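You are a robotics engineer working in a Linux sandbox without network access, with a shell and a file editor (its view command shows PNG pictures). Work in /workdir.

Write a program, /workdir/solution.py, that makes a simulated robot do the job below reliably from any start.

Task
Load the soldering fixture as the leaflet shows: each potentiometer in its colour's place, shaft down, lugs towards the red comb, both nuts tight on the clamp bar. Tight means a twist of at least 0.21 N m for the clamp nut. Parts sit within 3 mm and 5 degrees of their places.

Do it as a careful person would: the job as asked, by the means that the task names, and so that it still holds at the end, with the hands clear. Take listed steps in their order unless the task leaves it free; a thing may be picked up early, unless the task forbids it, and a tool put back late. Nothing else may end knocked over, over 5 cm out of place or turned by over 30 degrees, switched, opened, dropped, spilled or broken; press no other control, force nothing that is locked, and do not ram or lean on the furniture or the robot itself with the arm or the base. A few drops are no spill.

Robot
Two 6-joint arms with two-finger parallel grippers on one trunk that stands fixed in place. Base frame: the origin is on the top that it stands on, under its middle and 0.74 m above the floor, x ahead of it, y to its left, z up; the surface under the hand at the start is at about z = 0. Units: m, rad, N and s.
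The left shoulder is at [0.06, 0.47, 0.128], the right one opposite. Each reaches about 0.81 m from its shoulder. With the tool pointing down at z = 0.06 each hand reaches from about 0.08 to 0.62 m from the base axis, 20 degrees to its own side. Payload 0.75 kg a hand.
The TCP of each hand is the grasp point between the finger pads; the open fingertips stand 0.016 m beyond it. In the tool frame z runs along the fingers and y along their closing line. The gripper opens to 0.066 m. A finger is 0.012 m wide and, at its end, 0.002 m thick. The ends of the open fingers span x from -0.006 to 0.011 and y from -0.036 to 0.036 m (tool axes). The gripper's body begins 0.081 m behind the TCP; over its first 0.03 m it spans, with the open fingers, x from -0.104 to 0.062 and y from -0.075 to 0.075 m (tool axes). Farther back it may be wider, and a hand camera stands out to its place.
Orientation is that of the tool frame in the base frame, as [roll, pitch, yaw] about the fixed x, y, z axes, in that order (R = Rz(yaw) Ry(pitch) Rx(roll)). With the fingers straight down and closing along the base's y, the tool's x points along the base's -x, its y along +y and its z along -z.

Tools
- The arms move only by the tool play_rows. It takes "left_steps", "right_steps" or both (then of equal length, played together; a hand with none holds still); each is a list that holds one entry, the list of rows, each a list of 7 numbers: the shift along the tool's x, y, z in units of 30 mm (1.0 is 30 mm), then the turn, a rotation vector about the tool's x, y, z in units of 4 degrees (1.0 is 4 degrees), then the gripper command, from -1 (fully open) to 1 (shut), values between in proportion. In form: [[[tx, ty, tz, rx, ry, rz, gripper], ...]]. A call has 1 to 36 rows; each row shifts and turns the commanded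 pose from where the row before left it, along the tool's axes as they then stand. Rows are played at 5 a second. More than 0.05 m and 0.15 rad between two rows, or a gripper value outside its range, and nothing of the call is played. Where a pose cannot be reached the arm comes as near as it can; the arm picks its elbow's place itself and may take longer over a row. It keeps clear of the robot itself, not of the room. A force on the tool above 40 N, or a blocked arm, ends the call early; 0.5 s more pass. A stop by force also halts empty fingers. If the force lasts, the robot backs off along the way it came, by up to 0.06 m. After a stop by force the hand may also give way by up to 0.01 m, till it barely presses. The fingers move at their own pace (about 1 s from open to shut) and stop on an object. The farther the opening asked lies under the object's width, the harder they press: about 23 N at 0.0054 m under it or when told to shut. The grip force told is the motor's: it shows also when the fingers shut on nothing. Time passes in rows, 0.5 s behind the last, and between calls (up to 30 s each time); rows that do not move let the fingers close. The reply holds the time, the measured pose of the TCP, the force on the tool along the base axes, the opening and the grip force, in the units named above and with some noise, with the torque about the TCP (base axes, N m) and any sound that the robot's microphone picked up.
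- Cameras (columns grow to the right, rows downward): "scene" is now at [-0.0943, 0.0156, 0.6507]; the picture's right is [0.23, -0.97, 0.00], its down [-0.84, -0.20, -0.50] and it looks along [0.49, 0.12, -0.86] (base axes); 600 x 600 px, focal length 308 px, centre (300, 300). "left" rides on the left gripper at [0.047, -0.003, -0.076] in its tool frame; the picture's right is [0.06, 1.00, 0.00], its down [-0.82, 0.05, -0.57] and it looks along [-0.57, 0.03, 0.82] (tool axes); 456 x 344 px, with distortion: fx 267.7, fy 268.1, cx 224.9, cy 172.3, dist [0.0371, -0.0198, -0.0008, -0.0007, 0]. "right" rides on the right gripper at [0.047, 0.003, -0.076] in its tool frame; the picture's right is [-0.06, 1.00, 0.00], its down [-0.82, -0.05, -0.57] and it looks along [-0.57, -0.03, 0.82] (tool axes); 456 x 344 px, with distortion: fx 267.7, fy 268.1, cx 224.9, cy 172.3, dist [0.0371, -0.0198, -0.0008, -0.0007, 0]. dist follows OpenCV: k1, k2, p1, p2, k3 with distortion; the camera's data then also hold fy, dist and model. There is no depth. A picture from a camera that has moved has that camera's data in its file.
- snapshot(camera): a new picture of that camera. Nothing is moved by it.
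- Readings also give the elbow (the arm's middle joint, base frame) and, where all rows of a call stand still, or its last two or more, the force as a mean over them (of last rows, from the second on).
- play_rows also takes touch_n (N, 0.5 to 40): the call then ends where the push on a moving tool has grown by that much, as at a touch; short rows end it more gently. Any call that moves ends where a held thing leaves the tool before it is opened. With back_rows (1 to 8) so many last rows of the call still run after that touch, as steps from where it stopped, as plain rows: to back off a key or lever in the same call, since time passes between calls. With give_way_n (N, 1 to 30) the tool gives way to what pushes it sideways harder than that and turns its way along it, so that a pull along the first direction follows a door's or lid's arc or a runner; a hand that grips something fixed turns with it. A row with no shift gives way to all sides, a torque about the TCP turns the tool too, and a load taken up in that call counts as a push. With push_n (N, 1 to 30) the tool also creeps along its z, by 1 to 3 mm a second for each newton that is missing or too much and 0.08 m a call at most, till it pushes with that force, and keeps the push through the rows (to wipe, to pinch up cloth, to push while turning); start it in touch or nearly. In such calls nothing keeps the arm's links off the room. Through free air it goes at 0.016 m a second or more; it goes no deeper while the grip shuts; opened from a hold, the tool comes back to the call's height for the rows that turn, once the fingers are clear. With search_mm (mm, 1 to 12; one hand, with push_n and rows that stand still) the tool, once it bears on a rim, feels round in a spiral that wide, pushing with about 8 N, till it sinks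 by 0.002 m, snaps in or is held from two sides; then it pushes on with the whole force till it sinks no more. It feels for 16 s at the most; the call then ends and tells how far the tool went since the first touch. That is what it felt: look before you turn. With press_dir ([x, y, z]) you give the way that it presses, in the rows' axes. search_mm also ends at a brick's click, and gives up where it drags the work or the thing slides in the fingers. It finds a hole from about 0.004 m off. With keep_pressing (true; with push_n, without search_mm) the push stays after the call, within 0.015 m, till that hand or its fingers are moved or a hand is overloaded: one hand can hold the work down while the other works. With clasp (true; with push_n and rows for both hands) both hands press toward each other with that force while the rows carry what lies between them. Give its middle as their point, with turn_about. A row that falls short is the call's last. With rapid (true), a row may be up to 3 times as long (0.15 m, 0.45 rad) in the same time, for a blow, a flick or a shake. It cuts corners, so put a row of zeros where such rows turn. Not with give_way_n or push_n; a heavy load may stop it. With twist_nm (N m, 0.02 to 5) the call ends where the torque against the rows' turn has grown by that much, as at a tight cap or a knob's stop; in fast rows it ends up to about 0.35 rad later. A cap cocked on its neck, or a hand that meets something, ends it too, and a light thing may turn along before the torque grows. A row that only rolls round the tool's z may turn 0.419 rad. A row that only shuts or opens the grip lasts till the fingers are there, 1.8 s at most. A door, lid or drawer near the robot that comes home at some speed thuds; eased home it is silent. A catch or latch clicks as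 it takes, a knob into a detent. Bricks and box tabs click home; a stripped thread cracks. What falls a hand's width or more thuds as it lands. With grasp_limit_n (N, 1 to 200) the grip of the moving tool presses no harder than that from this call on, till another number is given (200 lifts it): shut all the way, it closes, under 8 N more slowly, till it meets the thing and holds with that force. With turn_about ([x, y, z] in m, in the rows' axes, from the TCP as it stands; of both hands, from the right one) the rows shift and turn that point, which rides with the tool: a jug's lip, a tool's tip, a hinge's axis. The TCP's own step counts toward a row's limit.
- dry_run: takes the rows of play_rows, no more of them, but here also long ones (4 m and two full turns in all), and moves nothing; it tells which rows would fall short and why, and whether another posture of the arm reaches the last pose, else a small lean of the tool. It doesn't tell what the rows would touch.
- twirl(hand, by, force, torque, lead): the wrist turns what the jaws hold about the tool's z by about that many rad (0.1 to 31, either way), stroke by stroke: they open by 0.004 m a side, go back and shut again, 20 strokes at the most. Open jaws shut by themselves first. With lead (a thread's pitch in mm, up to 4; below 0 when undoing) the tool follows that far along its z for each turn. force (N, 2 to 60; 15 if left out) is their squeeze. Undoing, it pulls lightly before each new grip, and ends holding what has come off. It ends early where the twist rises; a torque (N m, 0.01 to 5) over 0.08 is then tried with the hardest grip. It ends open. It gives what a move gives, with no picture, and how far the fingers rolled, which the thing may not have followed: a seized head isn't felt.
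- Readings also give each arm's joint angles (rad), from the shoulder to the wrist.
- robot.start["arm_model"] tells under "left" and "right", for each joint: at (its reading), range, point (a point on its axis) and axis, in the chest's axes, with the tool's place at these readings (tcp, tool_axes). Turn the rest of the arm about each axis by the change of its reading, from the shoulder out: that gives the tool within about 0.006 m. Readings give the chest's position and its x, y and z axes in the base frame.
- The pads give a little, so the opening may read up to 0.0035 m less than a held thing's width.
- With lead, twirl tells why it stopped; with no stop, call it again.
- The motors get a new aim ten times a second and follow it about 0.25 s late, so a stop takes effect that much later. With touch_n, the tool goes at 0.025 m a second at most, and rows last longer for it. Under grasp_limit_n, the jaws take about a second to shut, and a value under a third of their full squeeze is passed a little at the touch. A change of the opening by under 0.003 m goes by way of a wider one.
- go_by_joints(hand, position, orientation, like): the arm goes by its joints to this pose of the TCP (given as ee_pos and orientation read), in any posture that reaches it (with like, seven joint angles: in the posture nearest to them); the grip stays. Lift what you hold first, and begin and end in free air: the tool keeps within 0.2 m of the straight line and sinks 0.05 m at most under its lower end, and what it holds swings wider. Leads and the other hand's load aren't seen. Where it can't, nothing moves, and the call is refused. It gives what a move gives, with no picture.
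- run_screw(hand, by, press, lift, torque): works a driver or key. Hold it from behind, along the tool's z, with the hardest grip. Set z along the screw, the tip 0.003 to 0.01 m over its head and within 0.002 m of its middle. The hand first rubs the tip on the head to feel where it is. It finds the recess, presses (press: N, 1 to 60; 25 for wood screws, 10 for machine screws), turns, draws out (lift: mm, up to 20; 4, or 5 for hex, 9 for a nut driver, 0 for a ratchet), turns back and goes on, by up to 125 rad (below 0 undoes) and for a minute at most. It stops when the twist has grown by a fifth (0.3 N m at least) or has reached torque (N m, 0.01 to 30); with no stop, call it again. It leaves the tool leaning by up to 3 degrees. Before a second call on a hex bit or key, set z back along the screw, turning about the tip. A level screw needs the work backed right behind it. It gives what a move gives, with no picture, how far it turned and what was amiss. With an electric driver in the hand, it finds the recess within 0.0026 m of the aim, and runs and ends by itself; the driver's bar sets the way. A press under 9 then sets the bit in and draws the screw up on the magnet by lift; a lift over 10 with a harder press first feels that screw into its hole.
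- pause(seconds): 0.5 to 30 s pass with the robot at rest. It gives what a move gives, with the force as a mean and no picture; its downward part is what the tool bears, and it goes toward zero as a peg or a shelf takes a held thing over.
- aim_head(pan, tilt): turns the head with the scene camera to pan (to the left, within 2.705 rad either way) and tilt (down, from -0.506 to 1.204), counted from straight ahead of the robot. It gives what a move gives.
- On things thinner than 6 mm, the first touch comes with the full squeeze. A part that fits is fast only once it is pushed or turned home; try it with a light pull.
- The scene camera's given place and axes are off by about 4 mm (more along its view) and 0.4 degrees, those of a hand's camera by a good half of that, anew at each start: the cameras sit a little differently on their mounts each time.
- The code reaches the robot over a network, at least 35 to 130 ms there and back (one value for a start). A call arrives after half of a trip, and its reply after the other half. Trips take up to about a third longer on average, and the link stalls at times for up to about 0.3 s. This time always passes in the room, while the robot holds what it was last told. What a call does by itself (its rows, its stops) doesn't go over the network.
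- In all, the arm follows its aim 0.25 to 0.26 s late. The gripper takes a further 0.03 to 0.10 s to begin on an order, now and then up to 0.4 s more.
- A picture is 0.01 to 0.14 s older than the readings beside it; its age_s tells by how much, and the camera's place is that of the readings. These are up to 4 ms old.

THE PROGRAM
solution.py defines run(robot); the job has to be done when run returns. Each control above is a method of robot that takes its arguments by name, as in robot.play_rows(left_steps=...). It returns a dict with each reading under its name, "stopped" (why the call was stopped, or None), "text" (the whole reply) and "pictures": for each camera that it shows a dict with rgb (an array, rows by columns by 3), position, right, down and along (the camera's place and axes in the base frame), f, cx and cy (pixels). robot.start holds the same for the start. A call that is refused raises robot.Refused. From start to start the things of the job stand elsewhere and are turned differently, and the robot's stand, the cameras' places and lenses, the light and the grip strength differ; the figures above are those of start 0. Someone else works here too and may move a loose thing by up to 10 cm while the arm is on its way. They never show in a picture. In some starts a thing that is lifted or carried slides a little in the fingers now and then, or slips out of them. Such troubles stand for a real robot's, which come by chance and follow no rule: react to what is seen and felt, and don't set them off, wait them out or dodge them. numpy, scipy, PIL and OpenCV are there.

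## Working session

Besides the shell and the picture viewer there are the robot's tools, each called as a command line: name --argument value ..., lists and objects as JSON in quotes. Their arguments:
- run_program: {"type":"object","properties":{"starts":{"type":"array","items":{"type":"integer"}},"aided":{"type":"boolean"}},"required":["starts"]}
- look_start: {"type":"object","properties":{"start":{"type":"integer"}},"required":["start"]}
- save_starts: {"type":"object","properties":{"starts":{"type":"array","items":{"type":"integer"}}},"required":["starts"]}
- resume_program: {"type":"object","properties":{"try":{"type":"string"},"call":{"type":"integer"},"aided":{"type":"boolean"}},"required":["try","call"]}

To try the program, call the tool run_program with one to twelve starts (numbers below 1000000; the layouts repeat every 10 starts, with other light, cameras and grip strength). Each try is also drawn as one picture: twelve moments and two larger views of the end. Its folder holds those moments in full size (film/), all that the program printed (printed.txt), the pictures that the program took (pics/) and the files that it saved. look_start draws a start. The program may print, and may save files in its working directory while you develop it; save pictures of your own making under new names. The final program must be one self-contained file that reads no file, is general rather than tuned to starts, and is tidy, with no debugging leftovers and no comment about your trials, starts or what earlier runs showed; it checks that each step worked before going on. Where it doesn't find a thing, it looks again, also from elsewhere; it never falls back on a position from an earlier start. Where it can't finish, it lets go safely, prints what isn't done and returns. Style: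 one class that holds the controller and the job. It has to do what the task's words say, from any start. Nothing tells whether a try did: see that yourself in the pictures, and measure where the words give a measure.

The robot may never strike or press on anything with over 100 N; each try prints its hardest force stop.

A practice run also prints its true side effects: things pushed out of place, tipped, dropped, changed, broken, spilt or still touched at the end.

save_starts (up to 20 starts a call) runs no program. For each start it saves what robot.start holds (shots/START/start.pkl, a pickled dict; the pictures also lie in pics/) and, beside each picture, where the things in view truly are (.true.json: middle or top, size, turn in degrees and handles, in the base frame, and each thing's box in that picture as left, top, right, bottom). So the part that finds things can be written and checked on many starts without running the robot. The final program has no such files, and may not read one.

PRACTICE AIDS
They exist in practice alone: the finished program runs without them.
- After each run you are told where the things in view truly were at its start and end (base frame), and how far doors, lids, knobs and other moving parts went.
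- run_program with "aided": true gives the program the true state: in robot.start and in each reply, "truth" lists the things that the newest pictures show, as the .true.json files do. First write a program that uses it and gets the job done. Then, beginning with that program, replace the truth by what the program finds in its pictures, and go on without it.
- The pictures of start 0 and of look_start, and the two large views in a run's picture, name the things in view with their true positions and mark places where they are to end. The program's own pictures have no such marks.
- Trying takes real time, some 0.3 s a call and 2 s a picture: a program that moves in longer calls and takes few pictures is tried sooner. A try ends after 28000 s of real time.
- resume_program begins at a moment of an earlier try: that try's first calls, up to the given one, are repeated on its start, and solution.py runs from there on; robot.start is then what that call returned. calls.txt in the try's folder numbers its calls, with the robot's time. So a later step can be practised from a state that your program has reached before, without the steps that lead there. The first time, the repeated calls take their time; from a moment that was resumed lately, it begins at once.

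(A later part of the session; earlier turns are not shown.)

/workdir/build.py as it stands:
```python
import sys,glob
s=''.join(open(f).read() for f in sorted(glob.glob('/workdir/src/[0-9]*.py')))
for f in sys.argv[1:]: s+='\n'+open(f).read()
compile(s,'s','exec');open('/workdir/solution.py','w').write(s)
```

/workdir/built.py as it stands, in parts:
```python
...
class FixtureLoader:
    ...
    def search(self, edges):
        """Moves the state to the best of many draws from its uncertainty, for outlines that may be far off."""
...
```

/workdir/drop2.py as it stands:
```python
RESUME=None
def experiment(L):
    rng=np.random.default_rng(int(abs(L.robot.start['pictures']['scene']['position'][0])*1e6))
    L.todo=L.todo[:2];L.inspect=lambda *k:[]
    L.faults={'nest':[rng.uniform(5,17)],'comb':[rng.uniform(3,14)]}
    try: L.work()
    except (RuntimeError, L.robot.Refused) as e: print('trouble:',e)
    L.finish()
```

run_program --starts '[0,1,2,3,4,5,6,7,8,9,10,11]'

```text
start 0: the program ran to its end; ended at 5 s after 3 calls; force stops 0; side effects: none; picture: runs/046_start0/film.png
truly, at the start (base frame, m): nest bar middle [0.205, -0.105, 0.013], turned -4.0 degrees; clamp bar middle [0.225, -0.197, 0.007], turned 13.0 degrees; lead comb middle [0.294, -0.278, 0.014], turned -177.0 degrees; green potentiometer middle [0.141, 0.342, 0.016], turned 21.0 degrees; green potentiometer middle [0.395, 0.313, 0.016], turned 61.0 degrees; blue potentiometer middle [0.352, 0.523, 0.016], turned 94.0 degrees; green potentiometer middle [0.389, 0.175, 0.016], turned 38.0 degrees; blue potentiometer middle [0.44, 0.332, 0.016], turned -13.0 degrees; blue potentiometer middle [0.343, 0.28, 0.016], turned 44.0 degrees; green potentiometer middle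 [0.247, 0.542, 0.016], turned 86.0 degrees; blue potentiometer middle [0.157, 0.233, 0.016], turned -151.0 degrees; clamp nut middle [0.138, 0.082, 0.008], turned 68.0 degrees; clamp nut middle [0.377, 0.122, 0.008], turned 94.0 degrees; thumb nut middle [0.403, -0.468, 0.008], turned 90.0 degrees; thumb nut middle [0.338, -0.468, 0.008], turned 90.0 degrees; spacer middle [0.273, -0.468, 0.017], turned 90.0 degrees
truly, at the end (base frame, m): nest bar middle [0.205, -0.105, 0.013], turned -4.0 degrees; clamp bar middle [0.225, -0.197, 0.007], turned 13.0 degrees; lead comb middle [0.294, -0.278, 0.014], turned -177.0 degrees; green potentiometer middle [0.141, 0.342, 0.016], turned 21.0 degrees; green potentiometer middle [0.395, 0.313, 0.016], turned 61.0 degrees; blue potentiometer middle [0.352, 0.523, 0.016], turned 94.0 degrees; green potentiometer middle [0.389, 0.175, 0.016], turned 38.0 degrees; blue potentiometer middle [0.44, 0.332, 0.016], turned -13.0 degrees; blue potentiometer middle [0.343, 0.28, 0.016], turned 44.0 degrees; green potentiometer middle [0.247, 0.542, 0.016], turned 86.0 degrees; blue potentiometer middle [0.157, 0.233, 0.016], turned -151.0 degrees; clamp nut middle [0.138, 0.082, 0.008], turned 68.0 degrees; clamp nut middle [0.377, 0.122, 0.008], turned 94.0 degrees; dimmer board middle [0.308, -0.365, 0.029], turned 0.0 degrees; spacer middle [0.273, -0.468, 0.017], turned 90.0 degrees; thumb nut middle [0.338, -0.468, 0.008], turned 90.0 degrees
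Traceback (most recent call last):

start 1: the program ran to its end; ended at 8 s after 5 calls; force stops 0; side effects: none; picture: runs/046_start1/film.png
truly, at the start (base frame, m): nest bar middle [0.224, -0.045, 0.013], turned 4.0 degrees; clamp bar middle [0.252, -0.11, 0.007], turned 0.0 degrees; lead comb middle [0.315, -0.159, 0.014], turned -4.0 degrees; green potentiometer middle [0.193, 0.241, 0.016], turned -79.0 degrees; green potentiometer middle [0.412, 0.235, 0.016], turned -93.0 degrees; blue potentiometer middle [0.292, 0.531, 0.016], turned 51.0 degrees; green potentiometer middle [0.197, 0.316, 0.016], turned 99.0 degrees; blue potentiometer middle [0.348, 0.576, 0.016], turned -82.0 degrees; blue potentiometer middle [0.154, 0.377, 0.016], turned 43.0 degrees; green potentiometer middle [0.199, 0.165, 0.016], turned -40.0 degrees; blue potentiometer middle [0.377, 0.332, 0.016], turned -28.0 degrees; clamp nut middle [0.375, 0.018, 0.008], turned -26.0 degrees; clamp nut middle [0.364, 0.128, 0.008], turned 135.0 degrees; thumb nut middle [0.403, -0.418, 0.008], turned 90.0 degrees; thumb nut middle [0.338, -0.418, 0.008], turned 90.0 degrees; spacer middle [0.273, -0.418, 0.017], turned 90.0 degrees
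truly, at the end (base frame, m): nest bar middle [0.224, -0.045, 0.013], turned 4.0 degrees; clamp bar middle [0.252, -0.11, 0.007], turned 0.0 degrees; lead comb middle [0.315, -0.159, 0.014], turned -4.0 degrees; green potentiometer middle [0.193, 0.241, 0.016], turned -79.0 degrees; green potentiometer middle [0.412, 0.235, 0.016], turned -93.0 degrees; blue potentiometer middle [0.292, 0.531, 0.016], turned 51.0 degrees; green potentiometer middle [0.197, 0.316, 0.016], turned 99.0 degrees; blue potentiometer middle [0.348, 0.576, 0.016], turned -82.0 degrees; blue potentiometer middle [0.154, 0.377, 0.016], turned 43.0 degrees; green potentiometer middle [0.199, 0.165, 0.016], turned -40.0 degrees; blue potentiometer middle [0.377, 0.332, 0.016], turned -28.0 degrees; clamp nut middle [0.375, 0.018, 0.008], turned -26.0 degrees; clamp nut middle [0.364, 0.128, 0.008], turned 135.0 degrees; spacer middle [0.273, -0.418, 0.017], turned 90.0 degrees; thumb nut middle [0.338, -0.418, 0.008], turned 90.0 degrees; potentiometer rack middle [0.288, 0.455, 0.012], turned -90.0 degrees
Traceback (most recent call last):

start 2: the program ran to its end; ended at 8 s after 5 calls; force stops 0; side effects: none; picture: runs/046_start2/film.png
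truly, at the start (base frame, m): nest bar middle [0.404, -0.125, 0.013], turned 0.0 degrees; clamp bar middle [0.349, -0.182, 0.007], turned -5.0 degrees; lead comb middle [0.34, -0.265, 0.014], turned 169.0 degrees; green potentiometer middle [0.335, 0.329, 0.016], turned -86.0 degrees; green potentiometer middle [0.198, 0.544, 0.016], turned -38.0 degrees; blue potentiometer middle [0.44, 0.184, 0.016], turned 149.0 degrees; green potentiometer middle [0.451, 0.461, 0.016], turned 59.0 degrees; blue potentiometer middle [0.162, 0.268, 0.016], turned 48.0 degrees; blue potentiometer middle [0.092, 0.336, 0.016], turned 16.0 degrees; green potentiometer middle [0.19, 0.143, 0.016], turned -56.0 degrees; blue potentiometer middle [0.43, 0.312, 0.016], turned 55.0 degrees; clamp nut middle [0.327, -0.067, 0.008], turned -106.0 degrees; clamp nut middle [0.395, 0.019, 0.008], turned -21.0 degrees; thumb nut middle [0.403, -0.468, 0.008], turned 90.0 degrees; thumb nut middle [0.338, -0.468, 0.008], turned 90.0 degrees; spacer middle [0.273, -0.468, 0.017], turned 90.0 degrees
truly, at the end (base frame, m): nest bar middle [0.404, -0.125, 0.013], turned 0.0 degrees; clamp bar middle [0.349, -0.182, 0.007], turned -5.0 degrees; lead comb middle [0.34, -0.265, 0.014], turned 169.0 degrees; green potentiometer middle [0.335, 0.329, 0.016], turned -86.0 degrees; green potentiometer middle [0.198, 0.544, 0.016], turned -38.0 degrees; blue potentiometer middle [0.44, 0.184, 0.016], turned 149.0 degrees; green potentiometer middle [0.451, 0.461, 0.016], turned 59.0 degrees; blue potentiometer middle [0.162, 0.268, 0.016], turned 48.0 degrees; blue potentiometer middle [0.092, 0.336, 0.016], turned 16.0 degrees; green potentiometer middle [0.19, 0.143, 0.016], turned -56.0 degrees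; blue potentiometer middle [0.43, 0.312, 0.016], turned 55.0 degrees; clamp nut middle [0.327, -0.067, 0.008], turned -106.0 degrees; clamp nut middle [0.395, 0.019, 0.008], turned -21.0 degrees; dimmer board middle [0.308, -0.365, 0.029], turned 0.0 degrees; potentiometer rack middle [0.288, 0.405, 0.012], turned -90.0 degrees; spacer middle [0.273, -0.468, 0.017], turned 90.0 degrees
Traceback (most recent call last):

start 3: the program ran to its end; ended at 8 s after 5 calls; force stops 0; side effects: none; picture: runs/046_start3/film.png
truly, at the start (base frame, m): nest bar middle [0.194, -0.091, 0.013], turned -179.0 degrees; clamp bar middle [0.132, -0.176, 0.007], turned -3.0 degrees; lead comb middle [0.291, -0.245, 0.014], turned 3.0 degrees; green potentiometer middle [0.552, 0.407, 0.016], turned 24.0 degrees; green potentiometer middle [0.308, 0.35, 0.02], turned 99.0 degrees; blue potentiometer middle [0.129, 0.078, 0.016], turned -98.0 degrees; green potentiometer middle [0.357, 0.516, 0.016], turned 78.0 degrees; blue potentiometer middle [0.381, 0.218, 0.016], turned -108.0 degrees; blue potentiometer middle [0.28, 0.299, 0.02], turned -148.0 degrees; green potentiometer middle [0.342, 0.291, 0.016], turned -17.0 degrees; blue potentiometer middle [0.133, 0.307, 0.016], turned 105.0 degrees; clamp nut middle [0.419, 0.29, 0.008], turned 19.0 degrees; clamp nut middle [0.399, -0.055, 0.008], turned 60.0 degrees; thumb nut middle [0.403, -0.468, 0.008], turned 90.0 degrees; thumb nut middle [0.338, -0.468, 0.008], turned 90.0 degrees; spacer middle [0.273, -0.468, 0.017], turned 90.0 degrees
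truly, at the end (base frame, m): nest bar middle [0.194, -0.091, 0.013], turned -179.0 degrees; clamp bar middle [0.132, -0.176, 0.007], turned -3.0 degrees; lead comb middle [0.291, -0.245, 0.014], turned 3.0 degrees; green potentiometer middle [0.552, 0.407, 0.016], turned 24.0 degrees; green potentiometer middle [0.308, 0.35, 0.02], turned 99.0 degrees; blue potentiometer middle [0.129, 0.078, 0.016], turned -98.0 degrees; green potentiometer middle [0.357, 0.516, 0.016], turned 78.0 degrees; blue potentiometer middle [0.381, 0.218, 0.016], turned -108.0 degrees; blue potentiometer middle [0.28, 0.299, 0.02], turned -148.0 degrees; green potentiometer middle [0.342, 0.291, 0.016], turned -17.0 degrees; blue potentiometer middle [0.133, 0.307, 0.016], turned 105.0 degrees; clamp nut middle [0.419, 0.29, 0.008], turned 19.0 degrees; clamp nut middle [0.399, -0.055, 0.008], turned 60.0 degrees; dimmer board middle [0.308, -0.365, 0.029], turned 0.0 degrees; potentiometer rack middle [0.288, 0.405, 0.012], turned -90.0 degrees; spacer middle [0.273, -0.468, 0.017], turned 90.0 degrees
Traceback (most recent call last):

start 4: the program ran to its end; ended at 5 s after 3 calls; force stops 0; side effects: none; picture: runs/046_start4/film.png
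truly, at the start (base frame, m): nest bar middle [0.339, -0.12, 0.013], turned 2.0 degrees; clamp bar middle [0.272, -0.066, 0.007], turned 2.0 degrees; lead comb middle [0.306, -0.244, 0.014], turned 12.0 degrees; green potentiometer middle [0.344, 0.346, 0.016], turned -176.0 degrees; green potentiometer middle [0.191, 0.301, 0.016], turned 46.0 degrees; blue potentiometer middle [0.255, 0.105, 0.016], turned 8.0 degrees; green potentiometer middle [0.439, 0.493, 0.016], turned 122.0 degrees; blue potentiometer middle [0.323, 0.327, 0.016], turned -72.0 degrees; blue potentiometer middle [0.445, 0.282, 0.016], turned -66.0 degrees; green potentiometer middle [0.432, 0.229, 0.016], turned -100.0 degrees; blue potentiometer middle [0.472, 0.125, 0.016], turned -5.0 degrees; clamp nut middle [0.423, 0.097, 0.008], turned 33.0 degrees; clamp nut middle [0.17, 0.2, 0.008], turned -111.0 degrees; thumb nut middle [0.388, -0.468, 0.008], turned 90.0 degrees; spacer middle [0.323, -0.468, 0.017], turned 90.0 degrees; thumb nut middle [0.453, -0.468, 0.008], turned 90.0 degrees
truly, at the end (base frame, m): nest bar middle [0.339, -0.12, 0.013], turned 2.0 degrees; clamp bar middle [0.272, -0.066, 0.007], turned 2.0 degrees; lead comb middle [0.306, -0.244, 0.014], turned 12.0 degrees; green potentiometer middle [0.344, 0.346, 0.016], turned -176.0 degrees; green potentiometer middle [0.191, 0.301, 0.016], turned 46.0 degrees; blue potentiometer middle [0.255, 0.105, 0.016], turned 8.0 degrees; green potentiometer middle [0.439, 0.493, 0.016], turned 122.0 degrees; blue potentiometer middle [0.323, 0.327, 0.016], turned -72.0 degrees; blue potentiometer middle [0.445, 0.282, 0.016], turned -66.0 degrees; green potentiometer middle [0.432, 0.229, 0.016], turned -100.0 degrees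; blue potentiometer middle [0.472, 0.125, 0.016], turned -5.0 degrees; clamp nut middle [0.423, 0.097, 0.008], turned 33.0 degrees; clamp nut middle [0.17, 0.2, 0.008], turned -111.0 degrees; dimmer board middle [0.358, -0.365, 0.029], turned 0.0 degrees; spacer middle [0.323, -0.468, 0.017], turned 90.0 degrees; spacer middle [0.258, -0.468, 0.017], turned 90.0 degrees
Traceback (most recent call last):

start 5: the program ran to its end; ended at 10 s after 5 calls; force stops 0; side effects: none; picture: runs/046_start5/film.png
truly, at the start (base frame, m): nest bar middle [0.321, -0.101, 0.013], turned -3.0 degrees; clamp bar middle [0.33, -0.146, 0.007], turned -180.0 degrees; lead comb middle [0.36, -0.234, 0.014], turned 24.0 degrees; green potentiometer middle [0.179, 0.236, 0.016], turned -158.0 degrees; green potentiometer middle [0.341, 0.518, 0.016], turned -62.0 degrees; blue potentiometer middle [0.448, 0.172, 0.016], turned 20.0 degrees; green potentiometer middle [0.349, 0.308, 0.016], turned 143.0 degrees; blue potentiometer middle [0.173, 0.3, 0.016], turned -22.0 degrees; blue potentiometer middle [0.476, 0.366, 0.016], turned 170.0 degrees; green potentiometer middle [0.387, 0.034, 0.016], turned -58.0 degrees; blue potentiometer middle [0.399, 0.113, 0.016], turned -57.0 degrees; clamp nut middle [0.168, 0.129, 0.008], turned -9.0 degrees; clamp nut middle [0.471, 0.062, 0.008], turned -13.0 degrees; potentiometer rack middle [0.338, 0.405, 0.012], turned -90.0 degrees; fixture leaflet middle [0.626, 0.146, 0.133], turned -91.0 degrees; dimmer board middle [0.358, -0.365, 0.029], turned 0.0 degrees
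truly, at the end (base frame, m): nest bar middle [0.321, -0.101, 0.013], turned -3.0 degrees; clamp bar middle [0.33, -0.146, 0.007], turned -180.0 degrees; lead comb middle [0.36, -0.234, 0.014], turned 24.0 degrees; green potentiometer middle [0.179, 0.236, 0.016], turned -158.0 degrees; green potentiometer middle [0.341, 0.518, 0.016], turned -62.0 degrees; blue potentiometer middle [0.448, 0.172, 0.016], turned 20.0 degrees; green potentiometer middle [0.349, 0.308, 0.016], turned 143.0 degrees; blue potentiometer middle [0.173, 0.3, 0.016], turned -22.0 degrees; blue potentiometer middle [0.476, 0.366, 0.016], turned 170.0 degrees; green potentiometer middle [0.387, 0.034, 0.016], turned -58.0 degrees; blue potentiometer middle [0.399, 0.113, 0.016], turned -57.0 degrees; clamp nut middle [0.168, 0.129, 0.008], turned -9.0 degrees; clamp nut middle [0.471, 0.062, 0.008], turned -13.0 degrees; dimmer board middle [0.358, -0.365, 0.029], turned 0.0 degrees; spacer middle [0.323, -0.468, 0.017], turned 90.0 degrees; potentiometer rack middle [0.338, 0.405, 0.012], turned -90.0 degrees
Traceback (most recent call last):

start 6: the program ran to its end; ended at 10 s after 5 calls; force stops 0; side effects: none; picture: runs/046_start6/film.png
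truly, at the start (base frame, m): nest bar middle [0.308, -0.072, 0.013], turned 7.0 degrees; clamp bar middle [0.323, -0.139, 0.007], turned 2.0 degrees; lead comb middle [0.287, -0.215, 0.014], turned -1.0 degrees; green potentiometer middle [0.451, 0.31, 0.016], turned 15.0 degrees; green potentiometer middle [0.097, 0.157, 0.016], turned 153.0 degrees; blue potentiometer middle [0.167, 0.332, 0.016], turned -28.0 degrees; green potentiometer middle [0.441, 0.019, 0.016], turned 0.0 degrees; blue potentiometer middle [0.504, 0.413, 0.016], turned -91.0 degrees; blue potentiometer middle [0.396, 0.321, 0.016], turned 41.0 degrees; green potentiometer middle [0.447, 0.199, 0.016], turned 35.0 degrees; blue potentiometer middle [0.242, 0.496, 0.016], turned 176.0 degrees; clamp nut middle [0.433, 0.094, 0.008], turned -96.0 degrees; clamp nut middle [0.198, 0.16, 0.008], turned 136.0 degrees; potentiometer rack middle [0.338, 0.405, 0.012], turned -90.0 degrees; fixture leaflet middle [0.598, 0.134, 0.133], turned -87.0 degrees; dimmer board middle [0.358, -0.365, 0.029], turned 0.0 degrees
truly, at the end (base frame, m): nest bar middle [0.308, -0.072, 0.013], turned 7.0 degrees; clamp bar middle [0.323, -0.139, 0.007], turned 2.0 degrees; lead comb middle [0.287, -0.215, 0.014], turned -1.0 degrees; green potentiometer middle [0.451, 0.31, 0.016], turned 15.0 degrees; green potentiometer middle [0.097, 0.157, 0.016], turned 153.0 degrees; blue potentiometer middle [0.167, 0.332, 0.016], turned -28.0 degrees; green potentiometer middle [0.441, 0.019, 0.016], turned 0.0 degrees; blue potentiometer middle [0.504, 0.413, 0.016], turned -91.0 degrees; blue potentiometer middle [0.396, 0.321, 0.016], turned 41.0 degrees; green potentiometer middle [0.447, 0.199, 0.016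], turned 35.0 degrees; blue potentiometer middle [0.242, 0.496, 0.016], turned 176.0 degrees; clamp nut middle [0.433, 0.094, 0.008], turned -96.0 degrees; clamp nut middle [0.198, 0.16, 0.008], turned 136.0 degrees; dimmer board middle [0.358, -0.365, 0.029], turned 0.0 degrees; spacer middle [0.323, -0.468, 0.017], turned 90.0 degrees; potentiometer rack middle [0.338, 0.405, 0.012], turned -90.0 degrees
Traceback (most recent call last):

start 7: the program ran to its end; ended at 5 s after 3 calls; force stops 0; side effects: none; picture: runs/046_start7/film.png
truly, at the start (base frame, m): nest bar middle [0.306, -0.049, 0.013], turned -6.0 degrees; clamp bar middle [0.36, -0.114, 0.007], turned -2.0 degrees; lead comb middle [0.367, -0.156, 0.014], turned 1.0 degrees; green potentiometer middle [0.437, 0.322, 0.016], turned 146.0 degrees; green potentiometer middle [0.193, 0.469, 0.016], turned -24.0 degrees; blue potentiometer middle [0.492, 0.278, 0.016], turned 9.0 degrees; green potentiometer middle [0.227, 0.565, 0.016], turned 143.0 degrees; blue potentiometer middle [0.462, 0.448, 0.016], turned 77.0 degrees; blue potentiometer middle [0.47, 0.191, 0.016], turned -147.0 degrees; green potentiometer middle [0.166, 0.33, 0.016], turned 102.0 degrees; blue potentiometer middle [0.507, 0.511, 0.016], turned 135.0 degrees; clamp nut middle [0.15, 0.171, 0.008], turned 57.0 degrees; clamp nut middle [0.365, -0.223, 0.008], turned 153.0 degrees; thumb nut middle [0.388, -0.418, 0.008], turned 90.0 degrees; spacer middle [0.323, -0.418, 0.017], turned 90.0 degrees; thumb nut middle [0.453, -0.418, 0.008], turned 90.0 degrees
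truly, at the end (base frame, m): nest bar middle [0.306, -0.049, 0.013], turned -6.0 degrees; clamp bar middle [0.36, -0.114, 0.007], turned -2.0 degrees; lead comb middle [0.367, -0.156, 0.014], turned 1.0 degrees; green potentiometer middle [0.437, 0.322, 0.016], turned 146.0 degrees; green potentiometer middle [0.193, 0.469, 0.016], turned -24.0 degrees; blue potentiometer middle [0.492, 0.278, 0.016], turned 9.0 degrees; green potentiometer middle [0.227, 0.565, 0.016], turned 143.0 degrees; blue potentiometer middle [0.462, 0.448, 0.016], turned 77.0 degrees; blue potentiometer middle [0.47, 0.191, 0.016], turned -147.0 degrees; green potentiometer middle [0.166, 0.33, 0.016], turned 102.0 degrees; blue potentiometer middle [0.507, 0.511, 0.016], turned 135.0 degrees; clamp nut middle [0.15, 0.171, 0.008], turned 57.0 degrees; clamp nut middle [0.365, -0.223, 0.008], turned 153.0 degrees; spacer middle [0.323, -0.418, 0.017], turned 90.0 degrees; spacer middle [0.258, -0.418, 0.017], turned 90.0 degrees; thumb nut middle [0.388, -0.418, 0.008], turned 90.0 degrees
Traceback (most recent call last):

start 8: the program ran to its end; ended at 8 s after 5 calls; force stops 0; side effects: none; picture: runs/046_start8/film.png
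truly, at the start (base frame, m): nest bar middle [0.263, -0.116, 0.013], turned -1.0 degrees; clamp bar middle [0.293, -0.173, 0.007], turned 4.0 degrees; lead comb middle [0.341, -0.227, 0.014], turned -178.0 degrees; green potentiometer middle [0.1, 0.209, 0.016], turned -79.0 degrees; green potentiometer middle [0.316, 0.497, 0.016], turned 124.0 degrees; blue potentiometer middle [0.416, 0.293, 0.016], turned 110.0 degrees; green potentiometer middle [0.428, 0.186, 0.016], turned -167.0 degrees; blue potentiometer middle [0.175, 0.152, 0.016], turned -172.0 degrees; blue potentiometer middle [0.435, 0.429, 0.016], turned 26.0 degrees; green potentiometer middle [0.367, 0.313, 0.016], turned -60.0 degrees; blue potentiometer middle [0.414, 0.038, 0.016], turned -50.0 degrees; clamp nut middle [0.156, 0.296, 0.008], turned 12.0 degrees; clamp nut middle [0.159, 0.001, 0.008], turned 83.0 degrees; thumb nut middle [0.403, -0.468, 0.008], turned 90.0 degrees; thumb nut middle [0.338, -0.468, 0.008], turned 90.0 degrees; spacer middle [0.273, -0.468, 0.017], turned 90.0 degrees
truly, at the end (base frame, m): nest bar middle [0.263, -0.116, 0.013], turned -1.0 degrees; clamp bar middle [0.293, -0.173, 0.007], turned 4.0 degrees; lead comb middle [0.341, -0.227, 0.014], turned -178.0 degrees; green potentiometer middle [0.1, 0.209, 0.016], turned -79.0 degrees; green potentiometer middle [0.316, 0.497, 0.016], turned 124.0 degrees; blue potentiometer middle [0.416, 0.293, 0.016], turned 110.0 degrees; green potentiometer middle [0.428, 0.186, 0.016], turned -167.0 degrees; blue potentiometer middle [0.175, 0.152, 0.016], turned -172.0 degrees; blue potentiometer middle [0.435, 0.429, 0.016], turned 26.0 degrees; green potentiometer middle [0.367, 0.313, 0.016], turned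 -60.0 degrees; blue potentiometer middle [0.414, 0.038, 0.016], turned -50.0 degrees; clamp nut middle [0.156, 0.296, 0.008], turned 12.0 degrees; clamp nut middle [0.159, 0.001, 0.008], turned 83.0 degrees; dimmer board middle [0.308, -0.365, 0.029], turned 0.0 degrees; potentiometer rack middle [0.288, 0.405, 0.012], turned -90.0 degrees; spacer middle [0.273, -0.468, 0.017], turned 90.0 degrees
Traceback (most recent call last):

start 9: the program ran to its end; ended at 7 s after 5 calls; force stops 0; side effects: none; picture: runs/046_start9/film.png
truly, at the start (base frame, m): nest bar middle [0.259, -0.085, 0.013], turned -12.0 degrees; clamp bar middle [0.244, -0.18, 0.007], turned -8.0 degrees; lead comb middle [0.285, -0.262, 0.014], turned -2.0 degrees; green potentiometer middle [0.254, 0.522, 0.016], turned 112.0 degrees; green potentiometer middle [0.556, 0.381, 0.016], turned -153.0 degrees; blue potentiometer middle [0.417, 0.258, 0.016], turned -105.0 degrees; green potentiometer middle [0.4, 0.188, 0.016], turned 15.0 degrees; blue potentiometer middle [0.31, 0.472, 0.016], turned -8.0 degrees; blue potentiometer middle [0.164, 0.118, 0.016], turned 121.0 degrees; green potentiometer middle [0.409, 0.496, 0.016], turned 20.0 degrees; blue potentiometer middle [0.461, 0.257, 0.016], turned -18.0 degrees; clamp nut middle [0.455, 0.322, 0.008], turned -88.0 degrees; clamp nut middle [0.472, 0.104, 0.008], turned -176.0 degrees; thumb nut middle [0.388, -0.468, 0.008], turned 90.0 degrees; spacer middle [0.323, -0.468, 0.017], turned 90.0 degrees; thumb nut middle [0.453, -0.468, 0.008], turned 90.0 degrees
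truly, at the end (base frame, m): nest bar middle [0.259, -0.085, 0.013], turned -12.0 degrees; clamp bar middle [0.244, -0.18, 0.007], turned -8.0 degrees; lead comb middle [0.285, -0.262, 0.014], turned -2.0 degrees; green potentiometer middle [0.254, 0.522, 0.016], turned 112.0 degrees; green potentiometer middle [0.556, 0.381, 0.016], turned -153.0 degrees; blue potentiometer middle [0.417, 0.258, 0.016], turned -105.0 degrees; green potentiometer middle [0.4, 0.188, 0.016], turned 15.0 degrees; blue potentiometer middle [0.31, 0.472, 0.016], turned -8.0 degrees; blue potentiometer middle [0.164, 0.118, 0.016], turned 121.0 degrees; green potentiometer middle [0.409, 0.496, 0.016], turned 20.0 degrees; blue potentiometer middle [0.461, 0.257, 0.016], turned -18.0 degrees; clamp nut middle [0.455, 0.322, 0.008], turned -88.0 degrees; clamp nut middle [0.472, 0.104, 0.008], turned -176.0 degrees; dimmer board middle [0.358, -0.365, 0.029], turned 0.0 degrees; spacer middle [0.323, -0.468, 0.017], turned 90.0 degrees; potentiometer rack middle [0.338, 0.405, 0.012], turned -90.0 degrees
Traceback (most recent call last):

start 10: the program ran to its end; ended at 8 s after 5 calls; force stops 0; side effects: none; picture: runs/046_start10/film.png
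truly, at the start (base frame, m): nest bar middle [0.205, -0.105, 0.013], turned -4.0 degrees; clamp bar middle [0.225, -0.197, 0.007], turned 13.0 degrees; lead comb middle [0.294, -0.278, 0.014], turned -177.0 degrees; green potentiometer middle [0.141, 0.342, 0.016], turned 21.0 degrees; green potentiometer middle [0.395, 0.313, 0.016], turned 61.0 degrees; blue potentiometer middle [0.352, 0.523, 0.016], turned 94.0 degrees; green potentiometer middle [0.389, 0.175, 0.016], turned 38.0 degrees; blue potentiometer middle [0.44, 0.332, 0.016], turned -13.0 degrees; blue potentiometer middle [0.343, 0.28, 0.016], turned 44.0 degrees; green potentiometer middle [0.247, 0.542, 0.016], turned 86.0 degrees; blue potentiometer middle [0.157, 0.233, 0.016], turned -151.0 degrees; clamp nut middle [0.138, 0.082, 0.008], turned 68.0 degrees; clamp nut middle [0.377, 0.122, 0.008], turned 94.0 degrees; thumb nut middle [0.403, -0.468, 0.008], turned 90.0 degrees; thumb nut middle [0.338, -0.468, 0.008], turned 90.0 degrees; spacer middle [0.273, -0.468, 0.017], turned 90.0 degrees
truly, at the end (base frame, m): nest bar middle [0.205, -0.105, 0.013], turned -4.0 degrees; clamp bar middle [0.225, -0.197, 0.007], turned 13.0 degrees; lead comb middle [0.294, -0.278, 0.014], turned -177.0 degrees; green potentiometer middle [0.141, 0.342, 0.016], turned 21.0 degrees; green potentiometer middle [0.395, 0.313, 0.016], turned 61.0 degrees; blue potentiometer middle [0.352, 0.523, 0.016], turned 94.0 degrees; green potentiometer middle [0.389, 0.175, 0.016], turned 38.0 degrees; blue potentiometer middle [0.44, 0.332, 0.016], turned -13.0 degrees; blue potentiometer middle [0.343, 0.28, 0.016], turned 44.0 degrees; green potentiometer middle [0.247, 0.542, 0.016], turned 86.0 degrees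; blue potentiometer middle [0.157, 0.233, 0.016], turned -151.0 degrees; clamp nut middle [0.138, 0.082, 0.008], turned 68.0 degrees; clamp nut middle [0.377, 0.122, 0.008], turned 94.0 degrees; dimmer board middle [0.308, -0.365, 0.029], turned 0.0 degrees; spacer middle [0.273, -0.468, 0.017], turned 90.0 degrees; potentiometer rack middle [0.288, 0.405, 0.012], turned -90.0 degrees
Traceback (most recent call last):

start 11: the program ran to its end; ended at 8 s after 5 calls; force stops 0; side effects: none; picture: runs/046_start11/film.png
truly, at the start (base frame, m): nest bar middle [0.224, -0.045, 0.013], turned 4.0 degrees; clamp bar middle [0.252, -0.11, 0.007], turned 0.0 degrees; lead comb middle [0.315, -0.159, 0.014], turned -4.0 degrees; green potentiometer middle [0.193, 0.241, 0.016], turned -79.0 degrees; green potentiometer middle [0.412, 0.235, 0.016], turned -93.0 degrees; blue potentiometer middle [0.292, 0.531, 0.016], turned 51.0 degrees; green potentiometer middle [0.197, 0.316, 0.016], turned 99.0 degrees; blue potentiometer middle [0.348, 0.576, 0.016], turned -82.0 degrees; blue potentiometer middle [0.154, 0.377, 0.016], turned 43.0 degrees; green potentiometer middle [0.199, 0.165, 0.016], turned -40.0 degrees; blue potentiometer middle [0.377, 0.332, 0.016], turned -28.0 degrees; clamp nut middle [0.375, 0.018, 0.008], turned -26.0 degrees; clamp nut middle [0.364, 0.128, 0.008], turned 135.0 degrees; thumb nut middle [0.403, -0.418, 0.008], turned 90.0 degrees; thumb nut middle [0.338, -0.418, 0.008], turned 90.0 degrees; spacer middle [0.273, -0.418, 0.017], turned 90.0 degrees
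truly, at the end (base frame, m): nest bar middle [0.224, -0.045, 0.013], turned 4.0 degrees; clamp bar middle [0.252, -0.11, 0.007], turned 0.0 degrees; lead comb middle [0.315, -0.159, 0.014], turned -4.0 degrees; green potentiometer middle [0.193, 0.241, 0.016], turned -79.0 degrees; green potentiometer middle [0.412, 0.235, 0.016], turned -93.0 degrees; blue potentiometer middle [0.292, 0.531, 0.016], turned 51.0 degrees; green potentiometer middle [0.197, 0.316, 0.016], turned 99.0 degrees; blue potentiometer middle [0.348, 0.576, 0.016], turned -82.0 degrees; blue potentiometer middle [0.154, 0.377, 0.016], turned 43.0 degrees; green potentiometer middle [0.199, 0.165, 0.016], turned -40.0 degrees; blue potentiometer middle [0.377, 0.332, 0.016], turned -28.0 degrees; clamp nut middle [0.375, 0.018, 0.008], turned -26.0 degrees; clamp nut middle [0.364, 0.128, 0.008], turned 135.0 degrees; spacer middle [0.273, -0.418, 0.017], turned 90.0 degrees; thumb nut middle [0.338, -0.418, 0.008], turned 90.0 degrees; potentiometer rack middle [0.288, 0.455, 0.012], turned -90.0 degrees
Traceback (most recent call last):
```

```bash
cd /workdir && grep -A14 Traceback runs/046_start0/out.txt | cut -c1-160 | tail -8
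```

```text
  File "solution.py", line 2217, in work
    self.advance()
    ~~~~~~~~~~~~^^
  File "solution.py", line 2337, in advance
    self.checkpoint('advance %d' % sum(s.done for s in self.todo)); self.robot.save(); super().advance()
    ~~~~~~~~~~~~~~~^^^^^^^^^^^^^^^^^^^^^^^^^^^^^^^^^^^^^^^^^^^^^^^
  File "solution.py", line 2335, in checkpoint
    pickle.dump((self.robot.start, self.robot.calls, d), open(f'cp_{self.robot.calls}.pkl', 'wb')); self.say('CHECKPOINT', tag, self.robot.calls)
```

```bash
cd /workdir && sed -i 's/L.inspect=lambda \*k:\[\]/Dev.inspect=lambda *k:[]/' drop2.py && python build.py dev.py drop2.py; cat ff4_0.txt | grep -v "^[0-9]* FALSE rack\[[0-9. ]*\]$"; wc -l ff4_0.txt; pgrep -f ff4.py
```

```text
108 miss comb[ 0.34 -0.23]; FALSE rack[0.29 0.4 ]
24 ff4_0.txt
15101
```

run_program --starts '[3,10]'

```text
start 3: the program ran to its end; ended at 702 s after 363 calls; force stops 0; side effects: none; picture: runs/047_start3/film.png
truly, at the start (base frame, m): nest bar middle [0.194, -0.091, 0.013], turned -179.0 degrees; clamp bar middle [0.132, -0.176, 0.007], turned -3.0 degrees; lead comb middle [0.291, -0.245, 0.014], turned 3.0 degrees; green potentiometer middle [0.552, 0.407, 0.016], turned 24.0 degrees; green potentiometer middle [0.308, 0.35, 0.02], turned 99.0 degrees; blue potentiometer middle [0.129, 0.078, 0.016], turned -98.0 degrees; green potentiometer middle [0.357, 0.516, 0.016], turned 78.0 degrees; blue potentiometer middle [0.381, 0.218, 0.016], turned -108.0 degrees; blue potentiometer middle [0.28, 0.299, 0.02], turned -148.0 degrees; green potentiometer middle [0.342, 0.291, 0.016], turned -17.0 degrees; blue potentiometer middle [0.133, 0.307, 0.016], turned 105.0 degrees; clamp nut middle [0.419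, 0.29, 0.008], turned 19.0 degrees; clamp nut middle [0.399, -0.055, 0.008], turned 60.0 degrees; thumb nut middle [0.403, -0.468, 0.008], turned 90.0 degrees; thumb nut middle [0.338, -0.468, 0.008], turned 90.0 degrees; spacer middle [0.273, -0.468, 0.017], turned 90.0 degrees
truly, at the end (base frame, m): nest bar middle [0.298, 0.129, 0.025], turned -90.0 degrees; clamp bar middle [0.132, -0.176, 0.007], turned -3.0 degrees; lead comb middle [0.233, 0.13, 0.026], turned -90.0 degrees; green potentiometer middle [0.552, 0.407, 0.016], turned 24.0 degrees; green potentiometer middle [0.308, 0.35, 0.02], turned 100.0 degrees; blue potentiometer middle [0.129, 0.078, 0.016], turned -98.0 degrees; green potentiometer middle [0.357, 0.516, 0.016], turned 78.0 degrees; blue potentiometer middle [0.445, 0.217, 0.016], turned -84.0 degrees; blue potentiometer middle [0.136, 0.161, 0.016], turned 45.0 degrees; green potentiometer middle [0.446, 0.269, 0.008], turned -97.0 degrees; blue potentiometer middle [0.133, 0.307, 0.016], turned 105.0 degrees; clamp nut middle [0.417, 0.29, 0.008], turned 13.0 degrees; clamp nut middle [0.399, -0.055, 0.008], turned 60.0 degrees; dimmer board middle [0.308, -0.365, 0.029], turned 0.0 degrees; spacer middle [0.273, -0.468, 0.017], turned 90.0 degrees; potentiometer rack middle [0.288, 0.405, 0.012], turned -90.0 degrees
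FAULT at [0.3059, 0.136, 0.1092] 0.0
trouble: the left arm stopped: FAULT: the held thing left the tool
trouble: the nest part has shifted in the fingers
FAULT at [0.2258, 0.1128, 0.0966] 0.0151
trouble: the left arm stopped: FAULT: the held thing left the tool
The fixture is loaded and both nuts are tight.

start 10: the program ran to its end; ended at 592 s after 313 calls; force stops 0; side effects: none; picture: runs/047_start10/film.png
truly, at the start (base frame, m): nest bar middle [0.205, -0.105, 0.013], turned -4.0 degrees; clamp bar middle [0.225, -0.197, 0.007], turned 13.0 degrees; lead comb middle [0.294, -0.278, 0.014], turned -177.0 degrees; green potentiometer middle [0.141, 0.342, 0.016], turned 21.0 degrees; green potentiometer middle [0.395, 0.313, 0.016], turned 61.0 degrees; blue potentiometer middle [0.352, 0.523, 0.016], turned 94.0 degrees; green potentiometer middle [0.389, 0.175, 0.016], turned 38.0 degrees; blue potentiometer middle [0.44, 0.332, 0.016], turned -13.0 degrees; blue potentiometer middle [0.343, 0.28, 0.016], turned 44.0 degrees; green potentiometer middle [0.247, 0.542, 0.016], turned 86.0 degrees; blue potentiometer middle [0.157, 0.233, 0.016], turned -151.0 degrees; clamp nut middle [0.138, 0.082, 0.008], turned 68.0 degrees; clamp nut middle [0.377, 0.122, 0.008], turned 94.0 degrees; thumb nut middle [0.403, -0.468, 0.008], turned 90.0 degrees; thumb nut middle [0.338, -0.468, 0.008], turned 90.0 degrees; spacer middle [0.273, -0.468, 0.017], turned 90.0 degrees
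truly, at the end (base frame, m): nest bar middle [0.299, 0.129, 0.025], turned -90.0 degrees; clamp bar middle [0.225, -0.197, 0.007], turned 13.0 degrees; lead comb middle [0.233, 0.13, 0.026], turned 90.0 degrees; green potentiometer middle [0.141, 0.342, 0.016], turned 21.0 degrees; green potentiometer middle [0.395, 0.313, 0.016], turned 61.0 degrees; blue potentiometer middle [0.352, 0.523, 0.016], turned 94.0 degrees; green potentiometer middle [0.389, 0.175, 0.016], turned 38.0 degrees; blue potentiometer middle [0.44, 0.332, 0.016], turned -13.0 degrees; blue potentiometer middle [0.409, 0.299, 0.016], turned 114.0 degrees; green potentiometer middle [0.247, 0.542, 0.016], turned 86.0 degrees; blue potentiometer middle [0.157, 0.233, 0.016], turned -151.0 degrees; clamp nut middle [0.138, 0.082, 0.008], turned 68.0 degrees; clamp nut middle [0.377, 0.122, 0.008], turned 94.0 degrees; dimmer board middle [0.308, -0.365, 0.029], turned 0.0 degrees; potentiometer rack middle [0.288, 0.405, 0.012], turned -90.0 degrees; spacer middle [0.273, -0.468, 0.017], turned 90.0 degrees
FAULT at [0.3045, 0.1388, 0.0974] 0.0
trouble: the left arm stopped: FAULT: the held thing left the tool
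trouble: the nest part has been moved
FAULT at [0.2168, 0.0913, 0.1363] 0.0
trouble: the left arm stopped: FAULT: the held thing left the tool
The fixture is loaded and both nuts are tight.
```

```bash
cd /workdir && cat > ev.py <<'EOF'
import sys,re
for run in sys.argv[1:]:
    print('==',run)
    for l in open(f'runs/{run.replace("_","_start") if "start" not in run else run}/out.txt'):
        if re.search(r'^trouble|^FAULT|^Not done|^The fix|Traceback|REFUSED| identify |MEETING| plan .*(TURN|DRAG|spot|seat)|BLOCKER| pattern .*blank|!!',l):
            l=re.sub(r'(-?\d+)\.\d\d\b',r'\1',l) if ' plan ' in l or 'MEETING' in l or 'identify' in l else l
            print(re.sub(r' +',' ',l.rstrip())[:150])
EOF
python ev.py 047_3 047_10; cat ff4_0.txt | grep -v "^[0-9]* FALSE rack\[[0-9. ]*\]$"; wc -l ff4_0.txt
```

```text
== 047_3
[26 54s] identify blue 6 True 283 297 4 -0 -1 -147
[39 93s] plan nest 197 -88 -0 0 -0 -179 right grasp 2 0 22 0 180 0 spot 182 2 0 0 0 90 1.7
[58 140s] plan nest 182 3 0 0 0 90 left grasp -2 0 22 -180 0 0 seat 0.2
FAULT at [0.3059, 0.136, 0.1092] 0.0
 !! play_rows ['t: 178.8']
trouble: the left arm stopped: FAULT: the held thing left the tool
[84 192s] pattern scene blank 0.83 372.00 140.00 30.00 0.00 0.00 -85.00
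[90 209s] identify nest True q 2 [377 141 12.7 ] [-173 -0 -85]
[90 209s] plan nest 375 141 23 -129 118 -6 left grasp -16 0 -0 -31 0 -177 TURN 0.1
[98 226s] MEETING 200 0 120 -100 100 -41 grasp 21 -6 11 20 -116 -116 0.2
[126 276s] plan nest 170 16 14 -69 69 -69 left grasp 21 -6 11 20 -116 -116 TURN 0.1
[139 300s] MEETING 240 0 120 -15 57 -140 grasp -21 0 20 177 -0 31 0.1
trouble: the nest part has shifted in the fingers
[160 342s] pattern scene blank 0.95 48.00 190.00 30.00 0.00 0.00 27.50
[166 364s] identify nest True q 3 [ 46 190 13] [-89 -0 27]
[166 364s] plan nest 52 180 13 -87 -21 21 left grasp -21 -6 11 -89 15 -15 TURN 0.1
[175 381s] MEETING 200 0 120 -35 35 -84 grasp 16 -0 22 -177 0 31 0.1
[200 432s] plan nest 182 38 0 -0 -0 -90 left grasp -2 0 22 -180 0 0 seat 0.1
[233 481s] plan comb 294 -242 0 -0 0 3 right grasp 2 0 22 0 180 0 spot 182 14 0 0 0 90 2.1
[251 514s] plan comb 182 14 0 0 0 90 left grasp -2 0 22 -180 0 0 seat 0.3
FAULT at [0.2258, 0.1128, 0.0966] 0.0151
 !! play_rows ['t: 545.3']
trouble: the left arm stopped: FAULT: the held thing left the tool
[290 585s] identify comb True q 3 [204 110 17] [-89.3 -3 61]
[290 585s] plan comb 216 104 17 -77 -50 45 left grasp 14 -13 14 -89 -7 7 TURN 0.1
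[299 600s] MEETING 240 0 120 -35 -35 84 grasp -16 0 22 0 160 0 0.1
[324 641s] plan comb 182 -9 0 0 0 90 left grasp -2 0 22 -180 0 0 seat 0.3
The fixture is loaded and both nuts are tight.
== 047_10
[22 44s] plan nest 199 -109 0 0 -0 -4 right grasp 2 0 22 0 180 0 spot 134 2 0 0 0 130 3.0
[41 84s] plan nest 134 2 0 0 0 130 left grasp -2 0 22 -180 0 0 seat 0.3
FAULT at [0.3045, 0.1388, 0.0974] 0.0
 !! play_rows ['t: 122.8']
trouble: the left arm stopped: FAULT: the held thing left the tool
[67 137s] pattern scene blank 0.75 330.00 136.00 30.00 0.00 0.00 87.50
[73 154s] identify nest True q 1 [322 134 28] [90 0 89]
[73 154s] plan nest 311 134 28 69 69 68 left grasp -21 6 11 89 15 15 TURN 0.1
trouble: the nest part has been moved
[83 173s] pattern scene blank 0.75 330.00 136.00 30.00 0.00 0.00 87.50
[89 191s] identify nest True q 3 [322 133.9 25] [-90 -0 -91]
[89 191s] plan nest 311 134 25 -68 70 -70 left grasp -19 -7 11 -89 7 -7 TURN 0.1
[97 207s] MEETING 240 0 120 -0 -68 166 grasp 23 0 18 -0 -140 -0 0.1
[120 265s] plan nest 122 14 0 0 0 -50 left grasp -2 0 22 -180 0 0 seat 0.2
[179 352s] plan comb 287 -281 -0 0 -0 2 right grasp 2 0 22 0 180 0 spot 146 -46 0 0 0 -60 1.6
[203 395s] plan comb 147 -43 0 0 0 -60 left grasp 2 0 22 0 180 0 seat 0.3
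FAULT at [0.2168, 0.0913, 0.1363] 0.0
 !! play_rows ['t: 419.3']
trouble: the left arm stopped: FAULT: the held thing left the tool
[226 441s] identify comb True q 1 [189 71 21] [ 71 -4 -53]
[226 441s] plan comb 200 78 16 63 -37 -43 left grasp -14 13 14 -10 122 -122 TURN 0.1
[235 458s] MEETING 200 0 120 35 -35 -84 grasp 22 0 19 -0 -150 -0 0.1
[260 509s] plan comb 170 -45 0 0 0 130 left grasp 2 0 22 0 180 0 seat 0.4
The fixture is loaded and both nuts are tight.
108 miss comb[ 0.34 -0.23]; FALSE rack[0.29 0.4 ]
42 miss comb[ 0.34 -0.26]; FALSE rack[0.29 0.41]
46 miss green[0.1  0.16]
52 OFF comb 16 0; FALSE rack[0.29 0.4 ]
48 ff4_0.txt
```

```bash
cd /workdir && awk '/^\[139 /,/^\[160 /' runs/047_start3/out.txt | cut -c1-260 | head -32; echo; awk '/^\[71 /,/^\[79 /' runs/047_start10/out.txt | grep -v "glide\|route" | sed -E "s/'(plate|rack|clamp|comb|nut [0-9]+)': [0-9.]+,? ?//g" | cut -c1-140 | head -30
```

```text
[139 300s]   glide l 5  dq [  0.23   6.89 -13.81  -1.95   0.68  -0.78] miss mm [ 0.3  -2.46 -0.24] F [-0.6, -0.2, -8.1]
[139 300s] MEETING 240.00 0.00 120.00 -15.54 57.99 -140.00 grasp -21.02 0.00 20.57 177.27 -0.00 31.26 0.1
[139 300s]   route left 0.018000000000000002 3 [223.82 -13.62 131.85] [-1.48  0.29  1.74  1.02  0.81  0.33] 0.3
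[140 306s]   glide l 24  dq [  4.68  -1.64   5.27 -15.28  -9.19   0.24] miss mm [-0.06  1.27 -2.61] F [1.2, -5.9, -6.0]
[142 306s]   fit 66 ['left', 'scene'] {'plate': 1.0, 'clamp': 0.87, 'comb': 0.91, 'nest': 0.54, 'rack': 1.0, 'nut 9': 1.0, 'nut 10': 1.0} dl 0.48 0.69 0.65 -0.04 0.00 0.04 | in hand 0.00 0.00 0.00 0.00 0.00 0.00
[142 306s]   fit 67 ['left', 'scene'] {'nest': 0.54} dl 0.00 0.00 0.00 0.00 0.00 0.00 | in hand 0.00 0.00 0.00 0.00 0.00 0.00
trouble: the nest part has shifted in the fingers
[142 306s] CHECKPOINT recover 142
[144 309s]   route left 0.018000000000000002 3 [ 62.53 201.94  49.75] [-1.29 -0.14  2.42 -0.45  0.86 -1.54] 0.3
[146 321s]   glide l 48  dq [ -3.15 -11.62  -6.02  18.17   4.25  -9.4 ] miss mm [ 1.63 -0.89  3.61] F [0.1, -0.6, -2.6]
[147 322s]   glide l 1 touch dq [ 3.26 -8.55 -0.72  5.24  3.    4.29] miss mm [1.4  0.07 2.18] F [-0.2, -0.8, -3.4]
[147 322s]  touched nest 1.22 -2.22 -0.61 -0.50 0.29 -0.09 z 45.8 push -3.4
[148 324s]   glide l 4 touch dq [-1.36 -6.28 -4.74 11.85  1.92 -4.91] miss mm [ 1.39 -0.99  2.23] F [0.9, -1.2, -1.8]
[148 324s]  touched nest 0.71 -2.18 -1.52 -0.53 0.30 -0.34 z 41.8 push -1.8
[149 325s]   glide l 4 touch dq [ 0.23 -9.82 -1.01  7.3  -0.42 -0.28] miss mm [ 1.25 -0.65  2.48] F [0.2, -0.1, -1.7]
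[149 325s]  touched nest 0.76 -2.53 -1.19 -0.69 0.24 -0.16 z 38.1 push -1.7
[150 327s]   glide l 4 touch dq [ 1.81 -6.31  0.2   6.18 -4.75  0.84] miss mm [ 1.84 -0.71  1.29] F [1.2, -1.1, -2.2]
[150 327s]  touched nest 1.27 -1.32 -1.58 -0.67 0.09 -0.20 z 32.9 push -2.2
[151 328s]   glide l 4 touch dq [-2.08 -5.37  0.    5.2  -3.95  6.19] miss mm [ 0.58 -0.71  1.14] F [-1.4, -1.1, -1.9]
[151 328s]  touched nest 0.07 -1.20 -0.78 -0.69 0.58 -0.17 z 28.8 push -1.9
[152 330s]   glide l 4 touch dq [ 3.41 -7.29 -1.34  7.87  2.28  8.57] miss mm [ 1.8  -0.15  1.88] F [0.7, -0.2, -2.7]
[152 330s]  touched nest 1.41 -1.90 -0.88 -0.61 0.63 -0.18 z 25.5 push -2.7
[153 332s]   glide l 4 touch dq [-0.62 -7.31  0.19  6.7   0.53 -0.43] miss mm [ 0.61 -0.01  1.58] F [0.2, 0.3, -2.3]
[153 332s]  touched nest 0.50 -1.59 -0.26 -0.42 0.30 -0.16 z 21.2 push -2.3
[154 333s]   glide l 4 touch dq [ 1.99 -7.59 -0.04  3.94  0.53  6.52] miss mm [ 1.08 -0.35  1.84] F [-0.8, -0.1, -1.9]
[154 333s]  touched nest 0.71 -1.91 -0.77 -0.57 0.41 -0.05 z 17.5 push -1.9
[155 334s]   grip left 0.033299999999999996 0.0334 0.0
[156 337s]   route left 0.018000000000000002 3 [330. 420. 280.] [-0.21 -0.24  1.66  0.04  1.76 -0.26] 0.2
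[157 342s]   glide l 17  dq [ 2.26 -7.21 19.13 -0.35 -0.96  2.54] miss mm [-3.66  1.29 -3.63] F [-0.8, -0.7, -3.0]
[158 342s]   fit 68 ['scene'] {'plate': 1.0, 'rack': 0.95, 'clamp': 0.96, 'comb': 0.97, 'nut 9': 1.0, 'nut 10': 1.0}
[158 342s]   pattern scene clamp 0.82 134.00 -172.00 11.20 0.00 0.00 -2.50
[158 342s]   fit 69 ['scene'] {'clamp': 0.98}

[71 152s]   fit 32 ['left'] {} dl 0.05 0.19 0.64 0.03 0.03 -0.03
[73 154s]   fit 33 ['left'] {} dl 1.10 1.93 -2.40 0.55 0.86 -1.52
[73 154s]   fit 34 ['scene', 'left', 'left'] {'nest': 0.27} dl 0.00 0.00 0.00 0.00 0.00 0.00
[73 154s]   fit 35 ['scene', 'left', 'left'] {'nest': 0.27} dl 0.00 0.00 0.00 0.00 0.00 0.00
[73 154s]   fit 36 ['scene', 'left', 'left'] {'nest': 0.57} dl 0.10 -0.11 0.07 -0.04 -0.05 0.03
[73 154s]   fit 37 ['scene', 'left', 'left'] {'nest': 0.42} dl 0.00 0.00 0.00 0.00 0.00 0.00
[73 154s]   fit 38 ['scene', 'left', 'left'] {'nest': 0.4} dl 0.00 0.00 0.00 0.00 0.00 0.00
[73 154s]   fit 39 ['scene', 'left', 'left'] {'nest': 0.4} dl 0.00 0.00 0.00 0.00 0.00 0.00
[73 154s]   fit 40 ['scene', 'left', 'left'] {'nest': 0.44} dl 0.00 0.00 0.00 0.00 0.00 0.00
[73 154s]   fit 41 ['scene', 'left', 'left'] {'nest': 0.46} dl 0.00 0.00 0.00 0.00 0.00 0.00
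[73 154s]   fit 42 ['scene', 'left', 'left'] {'nest': 0.35} dl 0.00 0.00 0.00 0.00 0.00 0.00
[73 154s]   fit 43 ['scene', 'left', 'left'] {'nest': 0.35} dl 0.00 0.00 0.00 0.00 0.00 0.00
[73 154s]   fit 44 ['scene', 'left', 'left'] {'nest': 0.89} dl 0.20 -0.27 0.09 -0.09 -0.08 0.02
[73 154s]   fit 45 ['scene', 'left', 'left'] {'nest': 0.42} dl 0.00 0.00 0.00 0.00 0.00 0.00
[73 154s]   fit 46 ['scene', 'left', 'left'] {'nest': 0.31} dl 0.00 0.00 0.00 0.00 0.00 0.00
[73 154s]   fit 47 ['scene', 'left', 'left'] {'nest': 0.38} dl 0.00 0.00 0.00 0.00 0.00 0.00
[73 154s]   fit 48 ['scene', 'left', 'left'] {'nest': 0.35} dl 0.00 0.00 0.00 0.00 0.00 0.00
[73 154s]   fit 49 ['scene', 'left', 'left'] {'nest': 0.37} dl 0.00 0.00 0.00 0.00 0.00 0.00
[73 154s] identify nest True q 1 [322.38 134.19  28.61] [90.23  0.31 89.53]
[73 154s] SITS nest False -7.83 18.77 16.65 0.11 127.18 126.67
[73 154s] plan nest 311.39 134.28 28.65 69.45 69.25 68.60 left grasp -21.02 6.57 11.00 89.00 15.69 15.69 TURN 0.1
[74 160s]   grip left 0.033 0.0323 0.0
[77 164s]   fit 50 ['left', 'scene'] {'nest': 0.45, } dl 0.02 0.60 0.59 -0.00 0.02 -0.06
trouble: the nest part has been moved
[77 164s] CHECKPOINT recover 77
```

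```bash
cd /workdir && cat > mos.py <<'EOF'
import sys,cv2,numpy as np
# mos.py cols run:fNNN_cam ... overlays
cols=int(sys.argv[1]);ims=[]
for a in sys.argv[2:]:
    run,f=a.split(':');im=cv2.imread(f'runs/{run.replace("_","_start")}/f{f}.jpg')
    if 'scene' in f: im=im[330:900,220:976]
    im=cv2.resize(im,(684,516),interpolation=cv2.INTER_AREA);cv2.putText(im,a,(5,15),0,0.5,(0,255,255),1);ims.append(im)
while len(ims)%cols: ims.append(ims[0]*0)
cv2.imwrite('tmp.jpg',np.vstack([np.hstack(ims[i:i+cols]) for i in range(0,len(ims),cols)]))
EOF
python mos.py 2 047_3:067_left 047_3:067_scene 047_10:044_left 047_10:050_left
```

```text
(no output)
```

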